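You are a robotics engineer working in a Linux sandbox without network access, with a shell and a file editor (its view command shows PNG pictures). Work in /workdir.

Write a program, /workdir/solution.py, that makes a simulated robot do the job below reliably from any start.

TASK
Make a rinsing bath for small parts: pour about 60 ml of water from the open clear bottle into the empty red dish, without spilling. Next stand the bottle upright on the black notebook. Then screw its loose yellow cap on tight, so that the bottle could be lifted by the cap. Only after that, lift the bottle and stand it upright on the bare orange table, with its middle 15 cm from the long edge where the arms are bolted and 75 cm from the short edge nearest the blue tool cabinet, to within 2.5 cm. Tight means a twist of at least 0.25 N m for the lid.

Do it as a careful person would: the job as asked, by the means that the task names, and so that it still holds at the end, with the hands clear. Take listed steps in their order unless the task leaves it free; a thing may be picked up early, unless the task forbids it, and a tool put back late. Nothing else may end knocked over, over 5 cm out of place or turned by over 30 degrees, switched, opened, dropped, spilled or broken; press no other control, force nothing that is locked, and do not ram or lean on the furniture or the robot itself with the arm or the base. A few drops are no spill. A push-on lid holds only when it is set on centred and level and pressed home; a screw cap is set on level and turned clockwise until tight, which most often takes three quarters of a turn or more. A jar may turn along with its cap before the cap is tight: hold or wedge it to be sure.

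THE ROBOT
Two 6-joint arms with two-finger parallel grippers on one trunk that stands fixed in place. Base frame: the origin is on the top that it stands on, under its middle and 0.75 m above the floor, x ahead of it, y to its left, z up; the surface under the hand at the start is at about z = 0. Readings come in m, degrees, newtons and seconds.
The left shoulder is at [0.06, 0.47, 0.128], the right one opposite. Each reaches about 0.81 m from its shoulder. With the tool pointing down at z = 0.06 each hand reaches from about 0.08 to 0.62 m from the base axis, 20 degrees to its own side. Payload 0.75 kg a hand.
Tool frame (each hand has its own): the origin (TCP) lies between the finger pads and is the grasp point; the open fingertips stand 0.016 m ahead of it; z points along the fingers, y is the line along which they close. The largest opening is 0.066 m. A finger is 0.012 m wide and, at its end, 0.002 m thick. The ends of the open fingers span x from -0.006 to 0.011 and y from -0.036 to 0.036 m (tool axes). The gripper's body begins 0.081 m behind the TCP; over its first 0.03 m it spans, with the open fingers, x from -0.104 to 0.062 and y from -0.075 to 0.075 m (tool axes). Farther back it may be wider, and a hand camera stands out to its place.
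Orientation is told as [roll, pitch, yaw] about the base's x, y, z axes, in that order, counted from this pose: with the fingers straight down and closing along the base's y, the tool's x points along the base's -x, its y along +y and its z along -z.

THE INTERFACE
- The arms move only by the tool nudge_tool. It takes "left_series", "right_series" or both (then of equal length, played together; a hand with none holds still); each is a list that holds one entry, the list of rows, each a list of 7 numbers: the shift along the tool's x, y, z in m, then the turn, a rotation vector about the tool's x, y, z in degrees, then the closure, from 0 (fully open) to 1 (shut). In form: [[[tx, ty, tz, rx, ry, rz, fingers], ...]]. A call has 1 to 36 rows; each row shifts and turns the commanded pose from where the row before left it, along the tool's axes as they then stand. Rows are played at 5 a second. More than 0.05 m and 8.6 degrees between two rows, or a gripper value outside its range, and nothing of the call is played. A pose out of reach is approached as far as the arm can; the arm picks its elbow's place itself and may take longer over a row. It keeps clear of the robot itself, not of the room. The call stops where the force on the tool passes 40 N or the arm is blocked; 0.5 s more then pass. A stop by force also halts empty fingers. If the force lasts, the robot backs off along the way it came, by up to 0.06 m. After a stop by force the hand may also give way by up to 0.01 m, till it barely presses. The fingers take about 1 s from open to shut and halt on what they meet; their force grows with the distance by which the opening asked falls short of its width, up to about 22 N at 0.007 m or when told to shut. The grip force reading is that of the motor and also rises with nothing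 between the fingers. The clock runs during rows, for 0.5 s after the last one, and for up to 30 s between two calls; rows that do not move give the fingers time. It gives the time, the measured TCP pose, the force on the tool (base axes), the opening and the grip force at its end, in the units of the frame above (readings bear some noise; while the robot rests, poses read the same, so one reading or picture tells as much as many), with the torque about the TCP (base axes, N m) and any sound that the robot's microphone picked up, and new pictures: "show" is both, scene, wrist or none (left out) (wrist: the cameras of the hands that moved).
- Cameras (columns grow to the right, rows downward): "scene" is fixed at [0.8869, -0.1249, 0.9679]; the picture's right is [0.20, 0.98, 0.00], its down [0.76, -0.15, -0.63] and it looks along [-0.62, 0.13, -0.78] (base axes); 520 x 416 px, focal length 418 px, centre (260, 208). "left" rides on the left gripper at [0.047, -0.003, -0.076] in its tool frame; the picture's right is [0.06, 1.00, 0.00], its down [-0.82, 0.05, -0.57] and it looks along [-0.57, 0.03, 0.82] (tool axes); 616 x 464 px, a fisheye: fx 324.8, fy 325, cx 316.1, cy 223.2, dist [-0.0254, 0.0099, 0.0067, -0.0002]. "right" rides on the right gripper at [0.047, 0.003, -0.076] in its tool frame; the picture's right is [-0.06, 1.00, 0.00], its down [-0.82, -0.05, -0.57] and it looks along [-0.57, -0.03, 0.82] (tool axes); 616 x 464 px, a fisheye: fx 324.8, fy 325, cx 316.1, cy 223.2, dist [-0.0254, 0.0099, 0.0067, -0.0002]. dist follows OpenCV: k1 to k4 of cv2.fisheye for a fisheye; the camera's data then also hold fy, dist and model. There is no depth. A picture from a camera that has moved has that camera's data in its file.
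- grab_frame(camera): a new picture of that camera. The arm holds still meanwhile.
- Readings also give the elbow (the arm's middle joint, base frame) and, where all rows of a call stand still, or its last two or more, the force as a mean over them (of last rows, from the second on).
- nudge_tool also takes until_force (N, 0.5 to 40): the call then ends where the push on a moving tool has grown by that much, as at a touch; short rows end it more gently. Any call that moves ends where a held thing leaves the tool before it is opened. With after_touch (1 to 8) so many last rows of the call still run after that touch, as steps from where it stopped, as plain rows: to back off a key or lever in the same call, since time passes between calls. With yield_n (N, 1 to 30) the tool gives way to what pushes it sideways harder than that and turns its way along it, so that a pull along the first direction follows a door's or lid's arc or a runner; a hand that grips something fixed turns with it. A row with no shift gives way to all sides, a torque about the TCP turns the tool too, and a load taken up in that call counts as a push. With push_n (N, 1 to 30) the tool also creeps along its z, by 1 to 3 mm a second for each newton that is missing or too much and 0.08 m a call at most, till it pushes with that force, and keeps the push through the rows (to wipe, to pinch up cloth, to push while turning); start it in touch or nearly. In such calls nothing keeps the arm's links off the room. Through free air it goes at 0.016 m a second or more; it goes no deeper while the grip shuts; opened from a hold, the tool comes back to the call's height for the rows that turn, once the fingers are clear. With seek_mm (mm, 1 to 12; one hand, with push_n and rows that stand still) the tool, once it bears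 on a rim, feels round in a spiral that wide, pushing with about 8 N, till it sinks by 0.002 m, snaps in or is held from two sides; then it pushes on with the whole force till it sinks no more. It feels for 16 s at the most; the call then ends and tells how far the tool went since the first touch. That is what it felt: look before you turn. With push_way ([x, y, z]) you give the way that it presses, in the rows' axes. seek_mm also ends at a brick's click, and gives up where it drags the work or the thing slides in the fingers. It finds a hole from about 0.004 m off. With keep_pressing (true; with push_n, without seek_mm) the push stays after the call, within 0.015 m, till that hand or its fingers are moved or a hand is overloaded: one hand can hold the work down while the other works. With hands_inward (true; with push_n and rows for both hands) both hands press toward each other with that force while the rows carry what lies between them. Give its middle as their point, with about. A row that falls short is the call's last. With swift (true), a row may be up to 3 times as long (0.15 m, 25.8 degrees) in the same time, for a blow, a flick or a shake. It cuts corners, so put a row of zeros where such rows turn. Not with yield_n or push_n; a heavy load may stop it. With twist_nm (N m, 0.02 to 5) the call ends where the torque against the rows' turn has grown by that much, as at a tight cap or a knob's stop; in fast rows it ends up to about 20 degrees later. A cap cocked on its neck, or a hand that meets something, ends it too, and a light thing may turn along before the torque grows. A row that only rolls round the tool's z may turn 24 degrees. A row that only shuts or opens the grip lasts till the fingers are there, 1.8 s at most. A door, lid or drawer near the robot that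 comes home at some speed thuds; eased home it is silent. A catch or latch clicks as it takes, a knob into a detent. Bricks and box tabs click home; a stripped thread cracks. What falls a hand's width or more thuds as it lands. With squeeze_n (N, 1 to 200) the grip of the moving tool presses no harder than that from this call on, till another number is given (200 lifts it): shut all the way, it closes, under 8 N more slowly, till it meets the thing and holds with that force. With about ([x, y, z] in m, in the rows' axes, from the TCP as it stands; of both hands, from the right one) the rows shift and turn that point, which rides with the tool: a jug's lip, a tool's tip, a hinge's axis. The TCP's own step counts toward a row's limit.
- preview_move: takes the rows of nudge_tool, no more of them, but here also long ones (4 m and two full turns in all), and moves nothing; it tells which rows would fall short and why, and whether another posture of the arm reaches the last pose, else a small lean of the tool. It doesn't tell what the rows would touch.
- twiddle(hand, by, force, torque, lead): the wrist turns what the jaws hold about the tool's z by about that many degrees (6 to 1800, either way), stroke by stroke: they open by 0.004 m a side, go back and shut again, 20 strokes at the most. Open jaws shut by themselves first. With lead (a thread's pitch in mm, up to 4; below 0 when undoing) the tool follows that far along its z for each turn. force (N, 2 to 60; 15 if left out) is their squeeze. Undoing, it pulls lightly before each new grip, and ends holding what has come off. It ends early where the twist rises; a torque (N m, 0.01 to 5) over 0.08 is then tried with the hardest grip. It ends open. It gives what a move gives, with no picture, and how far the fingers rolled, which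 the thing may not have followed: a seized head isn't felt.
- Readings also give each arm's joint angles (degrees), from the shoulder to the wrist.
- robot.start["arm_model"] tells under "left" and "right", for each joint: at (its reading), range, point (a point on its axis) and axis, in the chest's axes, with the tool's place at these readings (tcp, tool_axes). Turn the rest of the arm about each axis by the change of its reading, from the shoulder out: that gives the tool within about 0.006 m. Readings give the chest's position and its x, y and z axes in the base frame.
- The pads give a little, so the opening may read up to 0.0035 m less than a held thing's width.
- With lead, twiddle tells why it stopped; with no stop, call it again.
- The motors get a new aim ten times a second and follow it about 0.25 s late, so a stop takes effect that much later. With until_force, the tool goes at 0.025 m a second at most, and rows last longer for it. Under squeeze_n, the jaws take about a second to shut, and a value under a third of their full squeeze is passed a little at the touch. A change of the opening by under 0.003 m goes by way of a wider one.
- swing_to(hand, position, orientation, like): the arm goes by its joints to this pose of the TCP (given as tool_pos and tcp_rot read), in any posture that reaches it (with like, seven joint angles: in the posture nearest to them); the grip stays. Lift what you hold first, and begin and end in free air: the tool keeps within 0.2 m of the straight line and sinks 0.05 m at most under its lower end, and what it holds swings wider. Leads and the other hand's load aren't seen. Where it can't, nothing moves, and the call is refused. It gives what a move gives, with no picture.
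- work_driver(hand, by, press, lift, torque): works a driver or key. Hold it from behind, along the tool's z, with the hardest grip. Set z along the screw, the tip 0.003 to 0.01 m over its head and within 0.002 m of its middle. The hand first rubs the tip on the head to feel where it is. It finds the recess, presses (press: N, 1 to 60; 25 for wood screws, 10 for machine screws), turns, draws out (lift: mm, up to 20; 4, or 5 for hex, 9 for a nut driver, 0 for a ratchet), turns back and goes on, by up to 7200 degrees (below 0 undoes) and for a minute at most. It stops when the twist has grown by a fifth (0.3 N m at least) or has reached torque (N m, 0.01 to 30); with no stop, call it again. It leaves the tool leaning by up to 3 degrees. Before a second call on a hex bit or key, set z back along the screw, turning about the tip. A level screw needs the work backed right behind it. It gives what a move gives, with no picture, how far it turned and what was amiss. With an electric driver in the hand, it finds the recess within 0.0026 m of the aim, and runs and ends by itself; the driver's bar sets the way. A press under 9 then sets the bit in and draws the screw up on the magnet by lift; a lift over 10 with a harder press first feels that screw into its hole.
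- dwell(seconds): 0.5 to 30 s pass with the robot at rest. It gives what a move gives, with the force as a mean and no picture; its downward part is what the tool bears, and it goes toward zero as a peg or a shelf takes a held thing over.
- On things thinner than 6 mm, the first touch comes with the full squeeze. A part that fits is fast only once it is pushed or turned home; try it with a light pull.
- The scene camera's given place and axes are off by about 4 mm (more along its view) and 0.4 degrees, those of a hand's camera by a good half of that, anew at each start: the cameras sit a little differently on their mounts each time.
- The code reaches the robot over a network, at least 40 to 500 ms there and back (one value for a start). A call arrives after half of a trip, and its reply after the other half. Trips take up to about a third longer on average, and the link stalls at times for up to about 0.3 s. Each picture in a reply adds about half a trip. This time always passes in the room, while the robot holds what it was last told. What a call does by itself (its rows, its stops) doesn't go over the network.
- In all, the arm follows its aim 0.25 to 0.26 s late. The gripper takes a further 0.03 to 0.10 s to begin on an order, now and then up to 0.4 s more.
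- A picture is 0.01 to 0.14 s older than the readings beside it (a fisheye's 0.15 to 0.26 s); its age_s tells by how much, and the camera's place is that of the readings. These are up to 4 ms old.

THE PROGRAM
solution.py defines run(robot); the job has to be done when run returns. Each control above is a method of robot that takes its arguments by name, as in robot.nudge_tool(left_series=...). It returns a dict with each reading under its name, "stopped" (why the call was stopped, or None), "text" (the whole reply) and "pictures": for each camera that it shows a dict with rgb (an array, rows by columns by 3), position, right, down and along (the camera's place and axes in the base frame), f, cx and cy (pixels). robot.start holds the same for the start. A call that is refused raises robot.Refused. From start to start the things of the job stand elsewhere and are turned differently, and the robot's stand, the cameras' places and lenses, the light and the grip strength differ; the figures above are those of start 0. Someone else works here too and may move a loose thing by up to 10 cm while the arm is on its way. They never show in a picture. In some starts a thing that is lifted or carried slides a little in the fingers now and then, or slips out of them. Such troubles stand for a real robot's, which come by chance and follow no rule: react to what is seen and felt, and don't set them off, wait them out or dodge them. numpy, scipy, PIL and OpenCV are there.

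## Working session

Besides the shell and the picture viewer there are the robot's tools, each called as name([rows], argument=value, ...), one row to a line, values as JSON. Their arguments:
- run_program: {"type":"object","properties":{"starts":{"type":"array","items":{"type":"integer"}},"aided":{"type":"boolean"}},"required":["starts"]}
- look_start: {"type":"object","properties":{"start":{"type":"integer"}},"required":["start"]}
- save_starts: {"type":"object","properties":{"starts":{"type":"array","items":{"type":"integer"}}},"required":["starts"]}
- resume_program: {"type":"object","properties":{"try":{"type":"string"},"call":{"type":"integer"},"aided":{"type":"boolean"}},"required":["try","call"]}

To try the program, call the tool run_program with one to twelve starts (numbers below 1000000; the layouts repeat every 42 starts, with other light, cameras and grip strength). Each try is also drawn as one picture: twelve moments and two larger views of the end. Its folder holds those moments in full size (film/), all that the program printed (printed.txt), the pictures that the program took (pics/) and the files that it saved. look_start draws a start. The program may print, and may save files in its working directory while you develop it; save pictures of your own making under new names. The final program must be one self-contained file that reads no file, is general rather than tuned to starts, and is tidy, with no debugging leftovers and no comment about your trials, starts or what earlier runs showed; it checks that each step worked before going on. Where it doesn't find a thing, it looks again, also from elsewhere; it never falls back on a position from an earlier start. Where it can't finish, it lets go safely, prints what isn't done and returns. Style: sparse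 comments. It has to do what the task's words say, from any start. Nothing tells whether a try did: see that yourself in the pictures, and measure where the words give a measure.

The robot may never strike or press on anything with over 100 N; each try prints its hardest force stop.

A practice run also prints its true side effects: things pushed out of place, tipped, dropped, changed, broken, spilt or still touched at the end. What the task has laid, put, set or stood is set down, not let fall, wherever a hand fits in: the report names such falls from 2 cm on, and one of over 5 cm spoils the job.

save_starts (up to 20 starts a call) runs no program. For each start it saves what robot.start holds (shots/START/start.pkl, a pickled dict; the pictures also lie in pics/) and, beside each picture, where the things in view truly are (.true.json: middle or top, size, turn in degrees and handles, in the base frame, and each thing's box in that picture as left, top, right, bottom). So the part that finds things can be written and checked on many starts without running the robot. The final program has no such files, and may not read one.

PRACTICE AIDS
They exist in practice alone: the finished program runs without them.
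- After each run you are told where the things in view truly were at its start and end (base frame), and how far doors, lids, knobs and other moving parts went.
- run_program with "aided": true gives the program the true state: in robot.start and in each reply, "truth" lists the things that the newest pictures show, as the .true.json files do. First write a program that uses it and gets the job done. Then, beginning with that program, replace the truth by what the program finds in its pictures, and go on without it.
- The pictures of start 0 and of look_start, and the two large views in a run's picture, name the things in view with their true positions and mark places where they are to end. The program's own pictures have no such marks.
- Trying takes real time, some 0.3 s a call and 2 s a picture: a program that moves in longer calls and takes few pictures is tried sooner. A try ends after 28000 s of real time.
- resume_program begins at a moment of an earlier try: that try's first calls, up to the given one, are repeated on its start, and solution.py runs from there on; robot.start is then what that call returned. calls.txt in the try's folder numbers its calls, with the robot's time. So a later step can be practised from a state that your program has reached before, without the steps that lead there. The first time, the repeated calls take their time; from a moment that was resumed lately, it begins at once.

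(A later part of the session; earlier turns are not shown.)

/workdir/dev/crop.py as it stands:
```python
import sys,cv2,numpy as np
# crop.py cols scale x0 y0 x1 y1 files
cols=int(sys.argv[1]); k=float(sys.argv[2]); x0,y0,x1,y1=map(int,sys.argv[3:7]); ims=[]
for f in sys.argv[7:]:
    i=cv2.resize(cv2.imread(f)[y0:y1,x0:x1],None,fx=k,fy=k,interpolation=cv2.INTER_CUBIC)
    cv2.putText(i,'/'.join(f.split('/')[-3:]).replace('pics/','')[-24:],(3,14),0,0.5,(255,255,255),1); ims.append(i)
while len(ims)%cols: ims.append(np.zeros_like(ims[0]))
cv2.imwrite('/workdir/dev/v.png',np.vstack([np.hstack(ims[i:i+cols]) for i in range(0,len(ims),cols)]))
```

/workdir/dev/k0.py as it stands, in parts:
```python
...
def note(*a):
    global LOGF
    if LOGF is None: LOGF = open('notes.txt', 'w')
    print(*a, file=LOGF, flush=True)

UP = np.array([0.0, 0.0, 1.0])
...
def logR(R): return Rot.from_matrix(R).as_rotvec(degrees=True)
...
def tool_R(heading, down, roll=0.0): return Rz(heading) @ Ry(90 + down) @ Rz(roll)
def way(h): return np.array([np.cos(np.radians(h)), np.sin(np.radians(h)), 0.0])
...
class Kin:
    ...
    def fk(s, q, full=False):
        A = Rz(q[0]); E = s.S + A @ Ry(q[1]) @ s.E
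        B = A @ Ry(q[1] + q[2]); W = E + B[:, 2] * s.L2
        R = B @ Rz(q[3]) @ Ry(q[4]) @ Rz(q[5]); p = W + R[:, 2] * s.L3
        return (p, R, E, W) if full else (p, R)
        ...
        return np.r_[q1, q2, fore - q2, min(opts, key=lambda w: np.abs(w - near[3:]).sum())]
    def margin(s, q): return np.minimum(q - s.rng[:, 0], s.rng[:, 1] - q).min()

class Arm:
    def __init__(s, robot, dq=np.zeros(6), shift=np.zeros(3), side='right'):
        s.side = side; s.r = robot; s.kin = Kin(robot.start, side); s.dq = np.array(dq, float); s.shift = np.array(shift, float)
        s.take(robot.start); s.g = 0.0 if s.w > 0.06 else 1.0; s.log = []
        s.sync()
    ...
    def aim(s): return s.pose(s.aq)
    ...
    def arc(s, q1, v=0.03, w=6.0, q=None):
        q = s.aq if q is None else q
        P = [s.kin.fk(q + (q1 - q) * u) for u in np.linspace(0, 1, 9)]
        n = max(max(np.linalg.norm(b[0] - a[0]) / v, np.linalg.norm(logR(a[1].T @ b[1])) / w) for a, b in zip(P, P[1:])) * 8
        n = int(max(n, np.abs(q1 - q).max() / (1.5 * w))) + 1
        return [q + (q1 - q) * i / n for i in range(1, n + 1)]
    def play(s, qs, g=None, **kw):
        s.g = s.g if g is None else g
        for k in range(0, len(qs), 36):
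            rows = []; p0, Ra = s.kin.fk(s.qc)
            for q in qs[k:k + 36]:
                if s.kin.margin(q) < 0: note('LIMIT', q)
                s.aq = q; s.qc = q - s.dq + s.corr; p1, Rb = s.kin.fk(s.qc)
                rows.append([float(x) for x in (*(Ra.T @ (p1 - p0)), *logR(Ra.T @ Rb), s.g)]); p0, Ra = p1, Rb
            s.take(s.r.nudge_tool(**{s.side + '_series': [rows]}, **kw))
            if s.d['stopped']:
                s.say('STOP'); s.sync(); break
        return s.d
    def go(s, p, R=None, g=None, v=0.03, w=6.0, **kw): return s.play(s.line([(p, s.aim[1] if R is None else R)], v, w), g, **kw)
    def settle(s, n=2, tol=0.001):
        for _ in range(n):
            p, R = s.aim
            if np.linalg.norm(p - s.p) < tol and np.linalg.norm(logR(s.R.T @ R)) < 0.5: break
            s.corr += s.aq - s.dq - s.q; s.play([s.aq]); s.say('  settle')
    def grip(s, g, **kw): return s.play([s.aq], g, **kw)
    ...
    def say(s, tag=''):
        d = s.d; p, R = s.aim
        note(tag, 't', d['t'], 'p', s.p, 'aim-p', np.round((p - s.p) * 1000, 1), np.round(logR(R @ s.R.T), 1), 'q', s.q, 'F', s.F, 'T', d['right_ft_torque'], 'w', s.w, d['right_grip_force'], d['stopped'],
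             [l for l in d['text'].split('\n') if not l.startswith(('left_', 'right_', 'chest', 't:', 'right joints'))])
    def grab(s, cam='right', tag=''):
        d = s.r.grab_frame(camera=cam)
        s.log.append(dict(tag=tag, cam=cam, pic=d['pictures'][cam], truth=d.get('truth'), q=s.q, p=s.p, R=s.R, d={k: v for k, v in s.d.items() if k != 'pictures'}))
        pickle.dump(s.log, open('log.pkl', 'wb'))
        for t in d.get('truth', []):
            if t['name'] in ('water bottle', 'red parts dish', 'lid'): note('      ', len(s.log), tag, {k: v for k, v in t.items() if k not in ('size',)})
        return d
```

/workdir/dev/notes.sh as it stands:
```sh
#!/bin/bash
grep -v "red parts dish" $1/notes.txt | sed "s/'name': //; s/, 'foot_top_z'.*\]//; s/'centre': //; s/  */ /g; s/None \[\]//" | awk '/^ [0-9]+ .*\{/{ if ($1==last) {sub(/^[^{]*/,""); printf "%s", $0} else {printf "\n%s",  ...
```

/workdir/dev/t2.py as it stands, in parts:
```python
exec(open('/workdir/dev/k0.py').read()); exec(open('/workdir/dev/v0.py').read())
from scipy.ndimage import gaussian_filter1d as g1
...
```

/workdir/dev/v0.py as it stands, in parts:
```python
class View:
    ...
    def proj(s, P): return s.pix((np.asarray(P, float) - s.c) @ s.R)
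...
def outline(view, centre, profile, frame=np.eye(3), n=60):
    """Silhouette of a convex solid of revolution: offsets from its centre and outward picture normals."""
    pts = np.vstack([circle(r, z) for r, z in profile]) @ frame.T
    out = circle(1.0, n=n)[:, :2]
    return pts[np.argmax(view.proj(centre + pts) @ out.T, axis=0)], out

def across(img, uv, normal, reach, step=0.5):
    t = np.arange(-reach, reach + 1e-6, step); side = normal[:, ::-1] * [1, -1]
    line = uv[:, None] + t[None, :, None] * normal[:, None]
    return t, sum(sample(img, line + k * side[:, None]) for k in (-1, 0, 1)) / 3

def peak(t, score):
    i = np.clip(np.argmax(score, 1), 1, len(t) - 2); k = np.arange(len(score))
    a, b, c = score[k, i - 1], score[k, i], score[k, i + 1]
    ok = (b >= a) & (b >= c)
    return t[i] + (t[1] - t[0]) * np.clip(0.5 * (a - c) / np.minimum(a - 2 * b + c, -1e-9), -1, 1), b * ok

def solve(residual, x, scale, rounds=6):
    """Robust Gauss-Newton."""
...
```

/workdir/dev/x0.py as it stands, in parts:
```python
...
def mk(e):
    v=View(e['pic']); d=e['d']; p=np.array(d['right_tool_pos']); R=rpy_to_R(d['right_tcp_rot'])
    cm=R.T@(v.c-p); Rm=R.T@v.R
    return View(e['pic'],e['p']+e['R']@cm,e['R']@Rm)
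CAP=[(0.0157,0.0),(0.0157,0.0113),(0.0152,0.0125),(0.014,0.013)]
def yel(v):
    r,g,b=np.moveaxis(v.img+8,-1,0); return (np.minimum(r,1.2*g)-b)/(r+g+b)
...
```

resume_program(try="runs/012_start0", call=185, aided=true)

```text
start 0: the program ran to its end; ended at 334 s after 33 calls; force stops 0; side effects: water/cap is still touched; picture: runs/013_start0/film.png
truly, at the start (base frame, m): water bottle middle [0.052, -0.217, 0.107], turned 144.0 degrees; red parts dish middle [0.252, -0.325, 0.023], turned -112.0 degrees; notebook middle [0.454, -0.299, 0.013], turned 166.0 degrees; table front strip top [0.04, 0.15, 0.0], turned -90.0 degrees; front port wheel middle [0.455, 0.376, 0.144], turned to -0.0 degrees (shut 0.0, open 360.0); mouse cord middle [0.387, 0.45, 0.006]; mouse scroll wheel middle [0.365, 0.244, 0.025], turned to 0.0 degrees (shut 0.0, open 360.0); rear port wheel middle [0.404, -0.09, 0.178], turned to -0.0 degrees (shut 0.0, open 360.0); lid middle [0.08, -0.3, 0.007], turned -90.0 degrees; pendant reverse key middle [0.306, 0.741, 0.033], slid to -0.0 (shut 0.0, open 0.002); pliers middle [0.29, -0.678, 0.008], turned -10.0 degrees; computer mouse middle [0.357, 0.213, 0.019], turned -106.0 degrees; small cutting mat middle [0.49, -0.276, 0.005], turned -89.0 degrees; pendant power knob middle [0.258, 0.764, 0.037], turned to 0.0 degrees (shut 0.0, open 90.0); pendant spin key middle [0.302, 0.77, 0.033], slid to -0.0 (shut 0.0, open 0.002); deck screw middle [0.609, 0.173, 0.347], turned -90.0 degrees
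truly, at the end (base frame, m): water bottle middle [0.464, -0.319, 0.126], turned 39.0 degrees; red parts dish middle [0.252, -0.325, 0.023], turned -112.0 degrees; notebook middle [0.454, -0.299, 0.012], turned 166.0 degrees; table front strip top [0.04, 0.15, 0.0], turned -90.0 degrees; lid middle [0.461, -0.319, 0.23], turned 59.0 degrees; rear port wheel middle [0.404, -0.09, 0.178], turned to -0.0 degrees (shut 0.0, open 360.0); small cutting mat middle [0.49, -0.276, 0.005], turned -89.0 degrees; large cutting mat middle [0.625, -0.259, 0.002], turned -89.0 degrees; red wire spool middle [0.617, -0.097, 0.046], turned -90.0 degrees; deck screw middle [0.609, -0.012, 0.347], turned -90.0 degrees; short cross screwdriver middle [0.696, -0.527, 0.017], turned -2.0 degrees; medium flat screwdriver middle [0.71, -0.557, 0.017], turned -2.0 degrees; computer mouse middle [0.357, 0.213, 0.019], turned -106.0 degrees; red stop button middle [0.648, 0.003, 0.422], slid to 0.0 (shut 0.0, open 0.006)
truly, parts that move: front port wheel turns from 0 (shut) to 360 (open) degrees: -0 at the start, -0 to -0 on the way, -0 at the end; mouse scroll wheel turns from 0 (shut) to 360 (open) degrees: 0 at the start, 0 to 0 on the way, 0 at the end; rear port wheel turns from 0 (shut) to 360 (open) degrees: -0 at the start, -0 to -0 on the way, -0 at the end; pendant reverse key slides from 0 (shut) to 2 (open) mm: -0 at the start, -0 to -0 on the way, -0 at the end; pendant power knob turns from 0 (shut) to 90 (open) degrees: 0 at the start, 0 to 0 on the way, 0 at the end; pendant spin key slides from 0 (shut) to 2 (open) mm: -0 at the start, -0 to -0 on the way, -0 at the end; red stop button slides from 0 (shut) to 6 (open) mm: 0 at the start, 0 to 0 on the way, 0 at the end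; drill chuck turns from 0 (shut) to 360 (open) degrees: -0 at the start, -0 to -0 on the way, -0 at the end
```

```bash
cd /workdir; dev/notes.sh runs/013_start0 250
```

```text
start t 290.9 p [ 0.4616 -0.3135 0.2426] aim-p [0. 0. 0.] [0. 0. 0.] q [ 21.6 12.8 70.6 0.5 93.7 -149.7] F [13.2 4.8 14.6] T [-0.07, 0.42, 0.0] w 0.0301 21.8 
open t 292.2 p [ 0.4612 -0.3147 0.2411] aim-p [0.4 1.2 1.6] [ 0.6 -0.1 0.1] q [ 21.7 12.8 70.9 0. 93.7 -149.6] F [6.8 2.1 7. ] T [-0.09, 0.39, 0.01] w 0.0432 0.1 
 settle t 295.1 p [ 0.4609 -0.3133 0.2551] aim-p [ 0.7 -0.1 -0.5] [0.1 0.1 0. ] q [ 21.7 13. 67.9 0.4 96.1 -149.6] F [-15. -6.1 -11. ] T [0.11, -0.41, -0.01] w 0.0432 0.1 
 1 centre {'water bottle', [0.458, -0.313, 0.125], 'yaw': 94.0, 'tilt': 0}{'lid', [0.458, -0.313, 0.232], 'yaw': -2.0, 'tilt': 0}
 centre cap-ring [0. 0. 0.] cap in tool [-0.5 -0.3 25. ]
moved t 297.6 p [ 0.4619 -0.3137 0.2461] aim-p [-0. -0.8 -1. ] [ 0.2 -0.2 0.1] q [ 21.6 13.1 69.5 0.4 94.7 -149.6] F [6.7 3. 6.4] T [-0.24, 0.3, -0.02] w 0.0432 0.0 
 2 centre {'water bottle', [0.458, -0.313, 0.125], 'yaw': 94.0, 'tilt': 0}{'lid', [0.458, -0.313, 0.232], 'yaw': -2.0, 'tilt': 0}
 centre cap-ring [0. 0. 0.] cap in tool [-1.4 -0.5 16.8]
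moved t 300.2 p [ 0.4614 -0.3135 0.244 ] aim-p [-0.2 -1.8 -0.3] [ 0.1 -0.4 0.1] q [ 21.6 13.1 69.9 0.5 94.5 -149.6] F [8. 4.1 7.3] T [-0.23, 0.34, -0.05] w 0.0432 0.1 
 3 centre {'water bottle', [0.458, -0.313, 0.125], 'yaw': 94.0, 'tilt': 0}{'lid', [0.458, -0.313, 0.232], 'yaw': -2.0, 'tilt': 0}
 centre cap-ring [0. 0. 0.] cap in tool [-1.1 -1. 14.2]
moved t 302.7 p [ 0.4612 -0.3136 0.243 ] aim-p [-0.3 -2.1 2. ] [ 0.2 -0.5 0.1] q [ 21.6 13.1 70.1 0.5 94.4 -149.6] F [9.5 4.1 6.9] T [-0.22, 0.33, -0.03] w 0.0432 0.0 
 4 centre {'water bottle', [0.458, -0.313, 0.125], 'yaw': 94.0, 'tilt': 0}{'lid', [0.458, -0.313, 0.232], 'yaw': -2.0, 'tilt': 0}
 centre cap-ring [0. 0. 0.] cap in tool [-0.7 -1. 13.1]
moved t 305.2 p [ 0.462 -0.3149 0.2461] aim-p [-1.1 -1.2 1.3] [ 0.1 -0.3 0.1] q [ 21.4 13.1 69.5 0.5 94.8 -149.8] F [9.2 3.7 6.6] T [-0.19, 0.34, -0.04] w 0.0432 0.1 
shut t 306.6 p [ 0.4621 -0.3153 0.244 ] aim-p [-1.2 -0.8 3.4] [ 0.1 -0.4 0.2] q [ 21.3 13.1 69.9 0.6 94.5 -149.8] F [8.6 4. 7.5] T [-0.26, 0.27, -0.03] w 0.0305 22.0 
 5 shut {'water bottle', [0.458, -0.313, 0.126], 'yaw': 94.0, 'tilt': 0}{'lid', [0.458, -0.313, 0.232], 'yaw': -2.0, 'tilt': 0}
 shut cap-ring [0. 0. 0.] cap in tool [-5.9 -1.6 19.1]
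turn 0 t 309.3 p [ 0.4615 -0.3163 0.2441] aim-p [-0.6 0.2 3.3] [-0.4 -0.3 29.3] q [ 21.2 12.6 70.6 0.6 93.9 -120.8] F [-3.7 -1.6 0.5] T [-0.07, -0.3, 0.07] w 0.0305 22.0 
 6 turn {'water bottle', [0.459, -0.312, 0.126], 'yaw': 92.0, 'tilt': 0}{'lid', [0.459, -0.313, 0.232], 'yaw': -32.0, 'tilt': 0}
turn 1 t 312.0 p [ 0.4614 -0.3164 0.2435] aim-p [-0.5 0.2 3.9] [-0.8 -0.5 59.7] q [ 21.2 12.4 71. 0.6 93.5 -90.4] F [-8. -3.4 -0.7] T [0.14, -0.4, 0.07] w 0.0305 21.5 
 7 turn {'water bottle', [0.46, -0.311, 0.126], 'yaw': 87.0, 'tilt': 0}{'lid', [0.46, -0.311, 0.231], 'yaw': -62.0, 'tilt': 0}
turn 2 t 314.7 p [ 0.4607 -0.3171 0.2436] aim-p [0.2 0.9 3.8] [-1.6 -0.7 89.4] q [ 21.1 11.9 71.7 0.7 92.9 -60.8] F [-10.7 -2.9 -0.9] T [-0.01, -0.54, 0.05] w 0.0305 22.4 
 8 turn {'water bottle', [0.461, -0.311, 0.126], 'yaw': 85.0, 'tilt': 0}{'lid', [0.462, -0.311, 0.231], 'yaw': -91.0, 'tilt': 0}
turn 3 t 317.3 p [ 0.4604 -0.316 0.2431] aim-p [ 0.6 -0.1 4.3] [ -2. -1.3 119.5] q [ 21.2 11.9 71.8 0.8 92.8 -30.5] F [-12.2 -5.4 1.1] T [0.23, -0.56, 0.08] w 0.0305 21.6 
 9 turn {'water bottle', [0.462, -0.311, 0.126], 'yaw': 83.0, 'tilt': 1}{'lid', [0.464, -0.312, 0.231], 'yaw': -122.0, 'tilt': 1}
turn 4 t 320.0 p [ 0.4614 -0.3156 0.2427] aim-p [-0.4 -0.5 4.7] [ -3.3 -1.9 149.3] q [21.2 11.6 72.3 0.8 91.9 -0.7] F [-3.7 -0.9 5.9] T [0.07, -0.5, 0.05] w 0.0305 21.6 
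 10 turn {'water bottle', [0.464, -0.311, 0.126], 'yaw': 78.0, 'tilt': 1}{'lid', [0.466, -0.313, 0.231], 'yaw': -151.0, 'tilt': 2}
turn 5 t 322.7 p [ 0.4607 -0.3159 0.2428] aim-p [ 0.2 -0.2 4.5] [ -3.9 -2.9 179.2] q [21.2 11.3 72.7 0.8 91.6 29.2] F [-10.6 -3.4 2. ] T [-0.08, -0.51, 0.04] w 0.0305 21.2 
 11 turn {'water bottle', [0.464, -0.312, 0.126], 'yaw': 77.0, 'tilt': 2}{'lid', [0.465, -0.315, 0.231], 'yaw': 179.0, 'tilt': 2}
turn 6 t 325.4 p [ 0.4611 -0.3165 0.2421] aim-p [-0.2 0.3 5.3] [ 3. 2.6 -150.6] q [21.2 11.4 72.7 0.6 91.6 59.3] F [-1. -1.2 11.3] T [-0.15, -0.03, 0.06] w 0.0305 22.4 
 12 turn {'water bottle', [0.465, -0.313, 0.126], 'yaw': 74.0, 'tilt': 2}{'lid', [0.465, -0.317, 0.23], 'yaw': 149.0, 'tilt': 3}
turn 7 t 328.1 p [ 0.4609 -0.3158 0.2421] aim-p [ 0. -0.3 5.3] [ 2. 2.6 -120.6] q [21.2 11.4 72.7 0.8 91.6 89.3] F [-4.9 -1.7 5. ] T [-0.09, -0.25, 0.06] w 0.0305 22.1 
 13 turn {'water bottle', [0.464, -0.313, 0.126], 'yaw': 73.0, 'tilt': 3}{'lid', [0.463, -0.318, 0.23], 'yaw': 119.0, 'tilt': 3}
turn 8 t 330.8 p [ 0.4611 -0.3153 0.2416] aim-p [-0.2 -0.8 5.8] [ 1.4 2.4 -90.8] q [ 21.3 11.4 72.8 0.7 91.4 119.2] F [-9.1 -2.6 1.2] T [0.12, -0.55, 0.09] w 0.0305 21.6 
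 14 turn {'water bottle', [0.464, -0.314, 0.126], 'yaw': 68.0, 'tilt': 3}{'lid', [0.461, -0.318, 0.23], 'yaw': 89.0, 'tilt': 3}
turn 9 t 333.5 p [ 0.4625 -0.3175 0.241 ] aim-p [-1.6 1.4 6.4] [ 0.8 2.5 -60.4] q [ 21. 11.2 73.2 0.6 90.8 149.3] F [-8.9 -4.9 2.4] T [-0.13, -0.68, 0.06] w 0.0305 21.8 
 15 turn {'water bottle', [0.464, -0.319, 0.126], 'yaw': 39.0, 'tilt': 2}{'lid', [0.461, -0.319, 0.23], 'yaw': 59.0, 'tilt': 2}
```

```bash
cd /workdir; P=runs/013_start0/pics; L=($(ls $P/*_right.png)); python dev/crop.py 3 3 225 90 405 270 ${L[0]} ${L[3]} ${L[4]} ${L[7]} ${L[11]} ${L[14]}; cat runs/013_start0/calls.txt | tail -34 | tr '\n' ';'
```

```text
185 290.9 s nudge_tool;186 292.2 s nudge_tool;187 293.9 s nudge_tool;188 295.1 s nudge_tool;189 295.6 s grab_frame;190 297.6 s nudge_tool;191 298.2 s grab_frame;192 300.2 s nudge_tool;193 300.7 s grab_frame;194 302.7 s nudge_tool;195 303.2 s grab_frame;196 305.2 s nudge_tool;197 306.6 s nudge_tool;198 307.1 s grab_frame;199 309.3 s nudge_tool;200 309.8 s grab_frame;201 312.0 s nudge_tool;202 312.5 s grab_frame;203 314.7 s nudge_tool;204 315.1 s grab_frame;205 317.3 s nudge_tool;206 317.8 s grab_frame;207 320.0 s nudge_tool;208 320.5 s grab_frame;209 322.7 s nudge_tool;210 323.2 s grab_frame;211 325.4 s nudge_tool;212 325.9 s grab_frame;213 328.1 s nudge_tool;214 328.6 s grab_frame;215 330.8 s nudge_tool;216 331.3 s grab_frame;217 333.5 s nudge_tool;218 334.0 s grab_frame;
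```

View /workdir/dev/v.png

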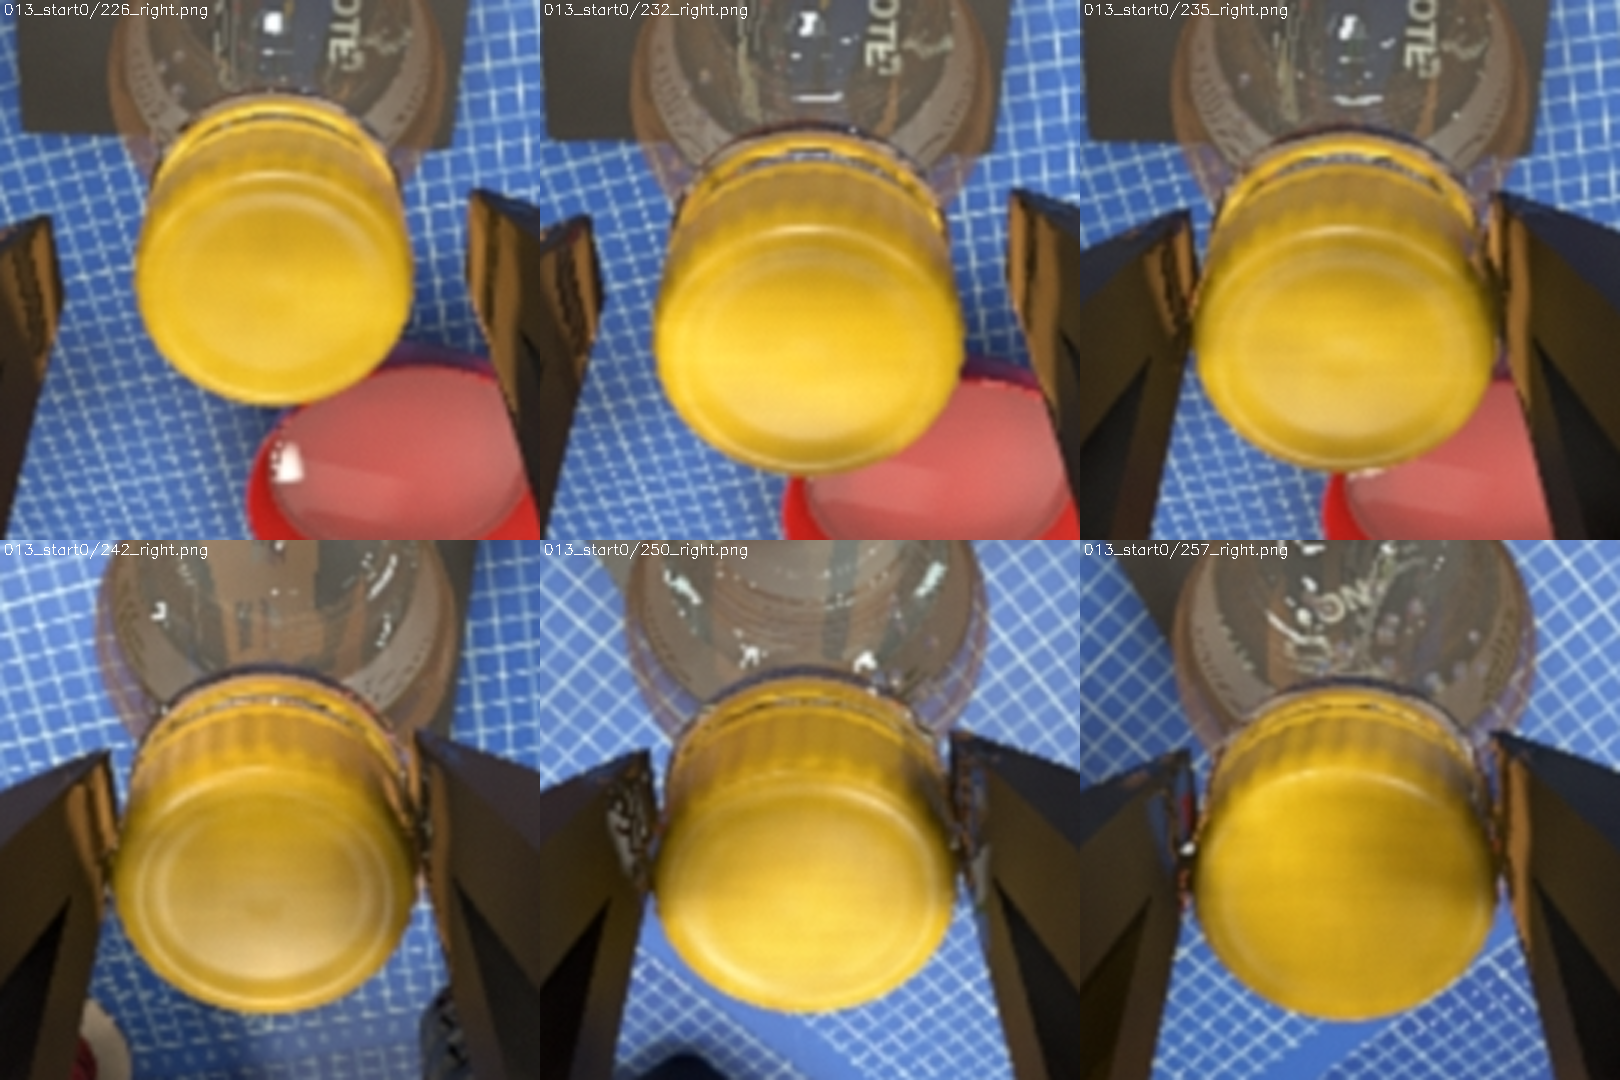

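```bash
cd /workdir; python - <<'EOF'
s=open('dev/k0.py').read()
s=s.replace("    def margin(s, q)","""    def jac(s, q):
        p, R = s.fk(q); cols = []
        for e in np.eye(6):
            p1, R1 = s.fk(q + 0.01 * e); cols.append(np.r_[p1 - p, np.radians(logR(R1 @ R.T))] / np.radians(0.01))
        return np.array(cols).T
    def margin(s, q)""")
s=s.replace("            if s.d['stopped']:","            s.calls.append((s.qc.copy(), s.q.copy(), s.F.copy(), s.d[s.side + '_ft_torque'])); pickle.dump(s.calls, open('calls.pkl', 'wb'))\n            if s.d['stopped']:")
s=s.replace("s.log = []","s.log = []; s.calls = []")
open('dev/k0.py','w').write(s)
EOF
cat >> dev/x0.py <<'EOF'
def fit_capped(v,c,gap=0.004):
    x=np.r_[c,gap]
    for reach in (12,6,3,3):
        off,out=outline(v,x[:3],CAP+[(0.0157,-x[3])]); low=(off[:,2]<0)*1.0; g0=x[3]; uv=v.proj(x[:3]+off)
        t,p=across(yel(v),uv,out,reach); s,st=peak(t,-g1(p,1.5,axis=1,order=1,mode='nearest')); ok=st>0.2*np.median(st)
        E=uv+s[:,None]*out
        res=lambda x:(((v.proj(x[:3]+off-np.outer(low,UP)*(x[3]-g0))-E)*out).sum(1))[ok]
        x=solve(res,x,0.7)
    return x,np.median(np.abs(res(x)))
def look2(a, tag):
    T = {t['name']: t for t in a.grab(tag=tag)['truth']}; v = mk(a.log[-1])
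    x, m = fit_capped(v, np.array(T['lid']['centre']) - UP * 0.0065); c = x[:3]
    note('   ', tag, 'cap', x, round(m, 2), 'cap in tool', np.round(a.R.T @ (c - a.p) * 1000, 1))
    return c
EOF
cat > dev/exp9.py <<'EOF'

KP = np.array([43, 265, 227, 10, 37, 10.4])
def run(robot):
    a = Arm(robot, [0, 0.25, -0.79, -0.24, 2.7, -0.96], [0.0059, -0.0012, -0.0018]); a.say('start')
    a.grip(0.25); a.say('open')
    AX = np.array([-0.0008, -0.0014, 0.0155])
    a.go(a.aim[0] + UP * 0.012, v=0.004); a.go(a.p + UP * 0.004, tool_R(180, 90), v=0.004); a.settle(3)
    for k in range(5):
        c = look2(a, 'centre'); e = c - a.p - a.R @ AX
        if np.linalg.norm(e[:2]) < 0.0005 and abs(e[2]) < 0.001: break
        q = a.solve(a.aim[0] + e * (0.8 if k else 1), a.aim[1]); qb = a.solve(a.aim[0] + e + UP * 0.012 + way(110) * 0.004, a.aim[1])
        a.play([qb, qb, (qb + q) / 2, q]); a.say('moved')
    a.grip(1); a.say('shut'); look2(a, 'shut'); z0 = a.p[2]; c0 = a.corr.copy()
    push = np.degrees(a.kin.jac(a.q)[2] * -1 / KP); note('push', push)
    def press(P):
        a.corr = c0 + push * P; a.play([a.aq] * 2); a.say(f'press {P}')
    def turn(d):
        q = a.aq.copy(); q[5] += d; a.play(a.arc(q, w=3)); a.say('turn'); a.grab(tag='turn')
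    press(4); turn(30)
    for k in range(8): turn(30)
    for P in (8, 12, 16, 20, 24): press(P)
    a.grab(tag='pressed')
    for k in range(8):
        turn(6)
        if a.p[2] < z0 - 0.009: break
    for P in (16, 8, 0): press(P)
    a.grip(0.25); a.say('open'); look2(a, 'end')
EOF
cat dev/k0.py dev/v0.py dev/x0.py dev/exp9.py > solution.py
```

```text
(no output)
```

resume_program(try="runs/012_start0", call=185, aided=true)

```text
start 0: the program ran to its end; ended at 379 s after 61 calls; force stops 0; side effects: none; picture: runs/014_start0/film.png
truly, at the start (base frame, m): water bottle middle [0.052, -0.217, 0.107], turned 144.0 degrees; red parts dish middle [0.252, -0.325, 0.023], turned -112.0 degrees; notebook middle [0.454, -0.299, 0.013], turned 166.0 degrees; table front strip top [0.04, 0.15, 0.0], turned -90.0 degrees; front port wheel middle [0.455, 0.376, 0.144], turned to -0.0 degrees (shut 0.0, open 360.0); mouse cord middle [0.387, 0.45, 0.006]; mouse scroll wheel middle [0.365, 0.244, 0.025], turned to 0.0 degrees (shut 0.0, open 360.0); rear port wheel middle [0.404, -0.09, 0.178], turned to -0.0 degrees (shut 0.0, open 360.0); lid middle [0.08, -0.3, 0.007], turned -90.0 degrees; pendant reverse key middle [0.306, 0.741, 0.033], slid to -0.0 (shut 0.0, open 0.002); pliers middle [0.29, -0.678, 0.008], turned -10.0 degrees; computer mouse middle [0.357, 0.213, 0.019], turned -106.0 degrees; small cutting mat middle [0.49, -0.276, 0.005], turned -89.0 degrees; pendant power knob middle [0.258, 0.764, 0.037], turned to 0.0 degrees (shut 0.0, open 90.0); pendant spin key middle [0.302, 0.77, 0.033], slid to -0.0 (shut 0.0, open 0.002); deck screw middle [0.609, 0.173, 0.347], turned -90.0 degrees
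truly, at the end (base frame, m): water bottle middle [0.458, -0.312, 0.125], turned -67.0 degrees; red parts dish middle [0.252, -0.325, 0.023], turned -112.0 degrees; notebook middle [0.454, -0.3, 0.013], turned 166.0 degrees; table front strip top [0.04, 0.15, 0.0], turned -90.0 degrees; lid middle [0.458, -0.311, 0.23], turned 41.0 degrees; rear port wheel middle [0.404, -0.09, 0.178], turned to -0.0 degrees (shut 0.0, open 360.0); small cutting mat middle [0.49, -0.276, 0.005], turned -88.0 degrees; large cutting mat middle [0.625, -0.259, 0.002], turned -89.0 degrees; red wire spool middle [0.617, -0.097, 0.046], turned -90.0 degrees; deck screw middle [0.61, -0.012, 0.347], turned -90.0 degrees; short cross screwdriver middle [0.696, -0.527, 0.017], turned -2.0 degrees; medium flat screwdriver middle [0.71, -0.557, 0.017], turned -2.0 degrees; computer mouse middle [0.357, 0.213, 0.019], turned -106.0 degrees; red stop button middle [0.648, 0.003, 0.422], slid to 0.0 (shut 0.0, open 0.006)
truly, parts that move: front port wheel turns from 0 (shut) to 360 (open) degrees: -0 at the start, -0 to -0 on the way, -0 at the end; mouse scroll wheel turns from 0 (shut) to 360 (open) degrees: 0 at the start, 0 to 0 on the way, 0 at the end; rear port wheel turns from 0 (shut) to 360 (open) degrees: -0 at the start, -0 to -0 on the way, -0 at the end; pendant reverse key slides from 0 (shut) to 2 (open) mm: -0 at the start, -0 to -0 on the way, -0 at the end; pendant power knob turns from 0 (shut) to 90 (open) degrees: 0 at the start, 0 to 0 on the way, 0 at the end; pendant spin key slides from 0 (shut) to 2 (open) mm: -0 at the start, -0 to -0 on the way, -0 at the end; red stop button slides from 0 (shut) to 6 (open) mm: 0 at the start, 0 to 0 on the way, 0 at the end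; drill chuck turns from 0 (shut) to 360 (open) degrees: -0 at the start, -0 to -0 on the way, -0 at the end
```

```bash
cd /workdir; dev/notes.sh runs/014_start0 250
```

```text
start t 290.9 p [ 0.4616 -0.3135 0.2426] aim-p [0. 0. 0.] [0. 0. 0.] q [ 21.6 12.8 70.6 0.5 93.7 -149.7] F [13.2 4.8 14.6] T [-0.07, 0.42, 0.0] w 0.0301 21.8 
open t 292.4 p [ 0.4612 -0.3147 0.2411] aim-p [0.4 1.2 1.6] [ 0.6 -0.1 0.1] q [ 21.7 12.8 70.9 0. 93.7 -149.6] F [6.7 2. 6.9] T [-0.09, 0.39, 0.01] w 0.0492 0.1 
 settle t 296.8 p [ 0.4595 -0.315 0.2581] aim-p [ 0.5 -0.2 -1.1] [ 0.1 0.1 -0. ] q [ 21.7 13.3 66.9 0.1 97.6 -157.4] F [-15.2 -6.3 -9.4] T [0.19, -0.31, -0.04] w 0.0492 0.1 
 settle t 298.0 p [ 0.4603 -0.3163 0.2586] aim-p [-0.3 1.1 -1.6] [0.1 0.2 0.1] q [ 21.5 13.3 66.8 0.1 97.6 -157.5] F [-7.8 -3. -3.4] T [-0.05, -0.09, -0.05] w 0.0492 0.0 
 settle t 299.2 p [ 0.4605 -0.3162 0.2578] aim-p [-0.5 1. -0.9] [0.1 0.1 0.1] q [ 21.5 13.4 66.8 0.1 97.6 -157.5] F [0.9 0.4 4.6] T [-0.21, 0.35, 0.0] w 0.0492 0.1 
 1 centre {'water bottle', [0.458, -0.313, 0.125], 'yaw': 94.0, 'tilt': 0}{'lid', [0.458, -0.313, 0.232], 'yaw': -2.0, 'tilt': 0}
 centre cap [ 0.4566 -0.3118 0.2251 0.0097] 0.19 cap in tool [-3.9 -4.4 32.7]
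moved t 301.6 p [ 0.4594 -0.3111 0.2345] aim-p [-2.5 -1.1 5.2] [ 0.4 -0.6 0.1] q [ 22.2 13.4 71.3 0.1 93.8 -156.8] F [10.3 5.2 6.4] T [-0.19, 0.33, -0.03] w 0.0492 0.1 
 2 centre {'water bottle', [0.458, -0.313, 0.125], 'yaw': 94.0, 'tilt': 0}{'lid', [0.458, -0.313, 0.232], 'yaw': -2.0, 'tilt': 0}
 centre cap [ 0.4564 -0.3122 0.2263 0.0076] 0.25 cap in tool [-2.9 1.1 8.2]
moved t 304.1 p [ 0.4581 -0.3128 0.2382] aim-p [-2.9 -1.4 7.4] [ 0.4 -1. 0. ] q [ 22. 13.4 70.6 0.2 94.9 -157. ] F [11.6 5.8 6.7] T [-0.24, 0.3, -0.04] w 0.0492 0.2 
 3 centre {'water bottle', [0.458, -0.313, 0.125], 'yaw': 94.0, 'tilt': 0}{'lid', [0.458, -0.313, 0.232], 'yaw': -2.0, 'tilt': 0}
 centre cap [ 0.4571 -0.3122 0.2261 0.0075] 0.25 cap in tool [-0.8 -0.7 12.1]
moved t 306.6 p [ 0.4581 -0.3128 0.2413] aim-p [-2.8 -1.9 7. ] [ 0.4 -0.9 -0.1] q [ 22. 13.4 70. 0.2 95.4 -157.1] F [11.5 5.9 6.6] T [-0.21, 0.32, -0.04] w 0.0492 0.1 
 4 centre {'water bottle', [0.458, -0.313, 0.125], 'yaw': 94.0, 'tilt': 0}{'lid', [0.458, -0.313, 0.232], 'yaw': -2.0, 'tilt': 0}
 centre cap [ 0.4571 -0.3117 0.226 0.008 ] 0.25 cap in tool [-0.8 -1.2 15.3]
shut t 308.9 p [ 0.4581 -0.3132 0.2415] aim-p [-2.9 -1.5 6.8] [ 0.3 -0.8 0. ] q [ 21.9 13.3 70.1 0.3 95.3 -157.1] F [10.9 5.1 7.6] T [-0.14, 0.5, 0.02] w 0.0301 22.3 
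 5 shut {'water bottle', [0.458, -0.312, 0.126], 'yaw': 94.0, 'tilt': 0}{'lid', [0.458, -0.312, 0.232], 'yaw': -2.0, 'tilt': 0}
 shut cap [ 0.4591 -0.3117 0.2286 0.0043] 0.35 cap in tool [ 1.1 -1.6 12.9]
push [-0. 0.0929 0.0764 -0.006 0.007 -0. ]
press 4 t 311.0 p [ 0.458 -0.3137 0.241 ] aim-p [-2.7 -1. 7.3] [ 0.2 -0.9 0.1] q [ 21.8 13.3 70.2 0.4 95.3 -157.1] F [6.9 3.2 4.9] T [0.11, -0.38, 0.04] w 0.0301 21.8 
turn t 314.2 p [ 0.4574 -0.312 0.2405] aim-p [-2.1 -2.7 7.8] [-0.1 -1.1 -0.8] q [ 21.9 13.3 70.3 0.7 95.2 -127.9] F [7.5 4.7 8.5] T [0.05, 0.36, 0.07] w 0.0301 21.9 
 6 turn {'water bottle', [0.458, -0.311, 0.126], 'yaw': 84.0, 'tilt': 0}{'lid', [0.458, -0.311, 0.232], 'yaw': -31.0, 'tilt': 0}
turn t 318.0 p [ 0.4571 -0.3113 0.2405] aim-p [-1.9 -3.4 7.8] [-0.1 -1.1 -1. ] q [ 22. 13.3 70.3 0.7 95.2 -98. ] F [ 0.6 2.3 -0.2] T [0.26, -0.44, 0.06] w 0.0303 21.7 
 7 turn {'water bottle', [0.456, -0.311, 0.126], 'yaw': 72.0, 'tilt': 1}{'lid', [0.457, -0.31, 0.232], 'yaw': -61.0, 'tilt': 1}
turn t 321.9 p [ 0.4575 -0.3123 0.2405] aim-p [-2.3 -2.4 7.8] [ 0. -1. -0.7] q [ 21.9 13.3 70.3 0.6 95.2 -67.8] F [-4.6 -0.4 -0.4] T [0.2, -0.49, 0.02] w 0.0303 21.6 
 8 turn {'water bottle', [0.456, -0.31, 0.126], 'yaw': 48.0, 'tilt': 1}{'lid', [0.457, -0.311, 0.232], 'yaw': -91.0, 'tilt': 1}
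turn t 325.7 p [ 0.4565 -0.3123 0.24 ] aim-p [-1.2 -2.4 8.3] [ 0.2 -1.3 -0.5] q [ 22. 13.3 70.4 0.5 95.4 -37.5] F [-3.8 -1.5 0.5] T [0.19, -0.49, 0.01] w 0.0303 22.1 
 9 turn {'water bottle', [0.456, -0.311, 0.126], 'yaw': 27.0, 'tilt': 1}{'lid', [0.457, -0.312, 0.232], 'yaw': -121.0, 'tilt': 1}
turn t 329.6 p [ 0.4565 -0.3135 0.2405] aim-p [-1.2 -1.2 7.8] [ 0.4 -1.3 -0.4] q [21.9 13.3 70.3 0.4 95.6 -7.5] F [-0.9 -0.1 -0.2] T [0.19, -0.02, 0.04] w 0.0303 21.7 
 10 turn {'water bottle', [0.456, -0.312, 0.126], 'yaw': -3.0, 'tilt': 0}{'lid', [0.456, -0.312, 0.232], 'yaw': -151.0, 'tilt': 0}
turn t 333.5 p [ 0.4561 -0.3125 0.24 ] aim-p [-0.9 -2.2 8.3] [ 0.3 -1.4 -0.5] q [22. 13.3 70.4 0.5 95.5 22.5] F [1.7 2.3 2.3] T [0.19, 0.04, 0.02] w 0.0303 22.0 
 11 turn {'water bottle', [0.456, -0.312, 0.126], 'yaw': -18.0, 'tilt': 1}{'lid', [0.456, -0.311, 0.231], 'yaw': 179.0, 'tilt': 1}
turn t 337.4 p [ 0.456 -0.3121 0.24 ] aim-p [-0.8 -2.6 8.3] [ 0.2 -1.4 -0.5] q [22. 13.3 70.4 0.6 95.5 52.5] F [-3.3 -0.4 -0.1] T [0.17, 0.02, 0.07] w 0.0303 22.0 
 12 turn {'water bottle', [0.455, -0.312, 0.126], 'yaw': -36.0, 'tilt': 1}{'lid', [0.456, -0.311, 0.232], 'yaw': 149.0, 'tilt': 1}
turn t 341.3 p [ 0.4567 -0.3119 0.24 ] aim-p [-1.4 -2.8 8.3] [ 0.1 -1.2 -0.5] q [22. 13.3 70.4 0.6 95.3 82.5] F [8. 3.3 8.4] T [0.05, 0.32, 0.05] w 0.0303 21.6 
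 13 turn {'water bottle', [0.454, -0.312, 0.126], 'yaw': -46.0, 'tilt': 1}{'lid', [0.457, -0.311, 0.231], 'yaw': 119.0, 'tilt': 1}
turn t 345.2 p [ 0.4562 -0.3121 0.2402] aim-p [-1. -2.6 8.1] [ 0.1 -1.2 -0.4] q [ 22. 13.2 70.5 0.6 95.3 112.6] F [-3.3 -0.6 0.2] T [0.2, 0.0, 0.06] w 0.0303 22.1 
 14 turn {'water bottle', [0.454, -0.31, 0.126], 'yaw': -65.0, 'tilt': 1}{'lid', [0.457, -0.311, 0.231], 'yaw': 89.0, 'tilt': 2}
press 8 t 347.2 p [ 0.4561 -0.3121 0.2395] aim-p [-0.8 -2.6 8.8] [ 0.2 -1.4 -0.2] q [ 22. 13.3 70.5 0.6 95.4 112.8] F [-3.8 -1.1 0.1] T [0.24, -0.12, 0.04] w 0.0303 21.8 
press 12 t 348.6 p [ 0.4564 -0.3128 0.2395] aim-p [-1.1 -1.9 8.8] [ 0.2 -1.4 -0.1] q [ 21.9 13.3 70.5 0.6 95.4 112.8] F [-0.1 1.5 8.2] T [-0.05, 0.05, 0.01] w 0.0303 22.4 
press 16 t 350.1 p [ 0.4562 -0.3129 0.2397] aim-p [-1. -1.9 8.6] [ 0.1 -1.3 -0. ] q [ 21.9 13.2 70.6 0.6 95.3 112.9] F [12. 6.3 21.4] T [-0.16, 0.25, 0.06] w 0.0303 21.7 
press 20 t 351.4 p [ 0.4547 -0.3135 0.2396] aim-p [ 0.5 -1.3 8.6] [ 0.2 -1.5 -0. ] q [ 21.9 13. 70.9 0.6 95.4 112.9] F [ 9.8 4.5 23.6] T [-0.08, 0.28, -0.04] w 0.0303 22.1 
press 24 t 352.9 p [ 0.4548 -0.3134 0.2391] aim-p [ 0.5 -1.3 9.2] [ 0.2 -1.5 -0. ] q [ 21.9 13. 71. 0.6 95.3 112.9] F [ 6.9 3.6 24.2] T [0.19, -0.11, -0.02] w 0.0303 21.3 
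 15 pressed {'water bottle', [0.453, -0.311, 0.126], 'yaw': -65.0, 'tilt': 1}{'lid', [0.455, -0.312, 0.231], 'yaw': 89.0, 'tilt': 1}
turn t 355.2 p [ 0.4542 -0.3129 0.2391] aim-p [ 1.1 -1.8 9.2] [ 0.3 -1.6 -0.2] q [ 22. 13. 71. 0.6 95.4 118.8] F [ 3.8 2.1 23. ] T [0.19, -0.1, 0.08] w 0.0303 22.0 
 16 turn {'water bottle', [0.453, -0.311, 0.126], 'yaw': -65.0, 'tilt': 1}{'lid', [0.454, -0.311, 0.231], 'yaw': 83.0, 'tilt': 1}
turn t 357.6 p [ 0.4539 -0.313 0.2386] aim-p [ 1.3 -1.7 9.7] [ 0.3 -1.7 -0.4] q [ 22. 13. 71.1 0.6 95.4 124.6] F [ 1.7 1.6 20.3] T [0.19, -0.16, 0.09] w 0.0303 21.7 
 17 turn {'water bottle', [0.453, -0.311, 0.126], 'yaw': -66.0, 'tilt': 1}{'lid', [0.454, -0.312, 0.231], 'yaw': 77.0, 'tilt': 1}
turn t 359.8 p [ 0.4539 -0.313 0.2386] aim-p [ 1.3 -1.7 9.7] [ 0.3 -1.7 -0.3] q [ 22. 13. 71.1 0.6 95.4 130.7] F [-2.5 2. 16.4] T [0.3, -0.38, 0.05] w 0.0303 21.5 
 18 turn {'water bottle', [0.453, -0.311, 0.126], 'yaw': -66.0, 'tilt': 0}{'lid', [0.454, -0.312, 0.231], 'yaw': 71.0, 'tilt': 1}
turn t 362.2 p [ 0.4536 -0.3131 0.2386] aim-p [ 1.7 -1.6 9.7] [ 0.3 -1.8 -0.2] q [ 22. 13. 71.1 0.6 95.5 136.8] F [-2.7 0. 16.5] T [0.3, -0.42, 0.06] w 0.0303 21.9 
 19 turn {'water bottle', [0.453, -0.311, 0.125], 'yaw': -66.0, 'tilt': 0}{'lid', [0.453, -0.312, 0.23], 'yaw': 65.0, 'tilt': 0}
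turn t 364.5 p [ 0.4533 -0.3132 0.2381] aim-p [ 1.9 -1.5 10.2] [ 0.4 -1.9 -0.5] q [ 22. 13. 71.2 0.6 95.5 142.5] F [-5.4 0.1 15.2] T [-0.07, -0.13, 0.05] w 0.0303 21.7 
 20 turn {'water bottle', [0.453, -0.311, 0.125], 'yaw': -66.0, 'tilt': 0}{'lid', [0.453, -0.312, 0.23], 'yaw': 59.0, 'tilt': 0}
turn t 366.8 p [ 0.4531 -0.3129 0.2386] aim-p [ 2.1 -1.8 9.6] [ 0.3 -1.9 -0.6] q [ 22. 13. 71.1 0.7 95.6 148.4] F [-2.6 1.2 16.5] T [0.26, -0.35, 0.05] w 0.0303 22.3 
 21 turn {'water bottle', [0.453, -0.311, 0.125], 'yaw': -66.0, 'tilt': 0}{'lid', [0.453, -0.312, 0.23], 'yaw': 53.0, 'tilt': 0}
turn t 369.1 p [ 0.453 -0.3134 0.2381] aim-p [ 2.3 -1.4 10.2] [ 0.4 -2. -0.2] q [ 22. 13. 71.2 0.6 95.6 154.8] F [ 0.9 1. 19.4] T [0.1, 0.36, 0.05] w 0.0303 22.1 
 22 turn {'water bottle', [0.453, -0.312, 0.125], 'yaw': -67.0, 'tilt': 0}{'lid', [0.453, -0.312, 0.23], 'yaw': 47.0, 'tilt': 0}
turn t 371.4 p [ 0.4529 -0.313 0.2381] aim-p [ 2.4 -1.7 10.1] [ 0.3 -2. -0.6] q [ 22. 13. 71.2 0.7 95.6 160.4] F [ 1.3 2.8 21.8] T [-0.09, 0.09, 0.08] w 0.0303 21.5 
 23 turn {'water bottle', [0.453, -0.312, 0.125], 'yaw': -67.0, 'tilt': 0}{'lid', [0.453, -0.312, 0.23], 'yaw': 41.0, 'tilt': 0}
press 16 t 373.6 p [ 0.4529 -0.313 0.2381] aim-p [ 2.4 -1.7 10.1] [ 0.3 -2. -0.5] q [ 22. 13. 71.2 0.7 95.6 160.5] F [-5.8 -2. 8.2] T [0.07, 0.27, 0.02] w 0.0303 22.3 
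press 8 t 375.0 p [ 0.4535 -0.3128 0.2386] aim-p [ 1.8 -1.9 9.7] [ 0.2 -1.8 -0.5] q [ 22. 13. 71.1 0.7 95.5 160.5] F [-8.6 -2.1 -0.2] T [-0.11, 0.32, 0.05] w 0.0303 22.9 
press 0 t 376.4 p [ 0.4556 -0.3135 0.2417] aim-p [-0.3 -1.2 6.6] [ 0.2 -1.2 -0.2] q [ 21.9 13. 70.5 0.5 95.5 160.7] F [-13.4 -5.2 -4.5] T [0.1, 0.0, 0.04] w 0.0303 21.8 
open t 377.7 p [ 0.4559 -0.3134 0.2422] aim-p [-0.6 -1.3 6.1] [ 0.2 -1.1 0. ] q [ 21.9 13. 70.4 0.5 95.5 160.9] F [-0.6 0.1 -0.5] T [-0.14, 0.31, 0.02] w 0.049 0.1 
 24 end {'water bottle', [0.458, -0.312, 0.125], 'yaw': -67.0, 'tilt': 0}{'lid', [0.458, -0.311, 0.23], 'yaw': 41.0, 'tilt': 0}
 end cap [ 0.4554 -0.312 0.224 0.0077] 0.25 cap in tool [ 0.9 -1.1 18.2]
```

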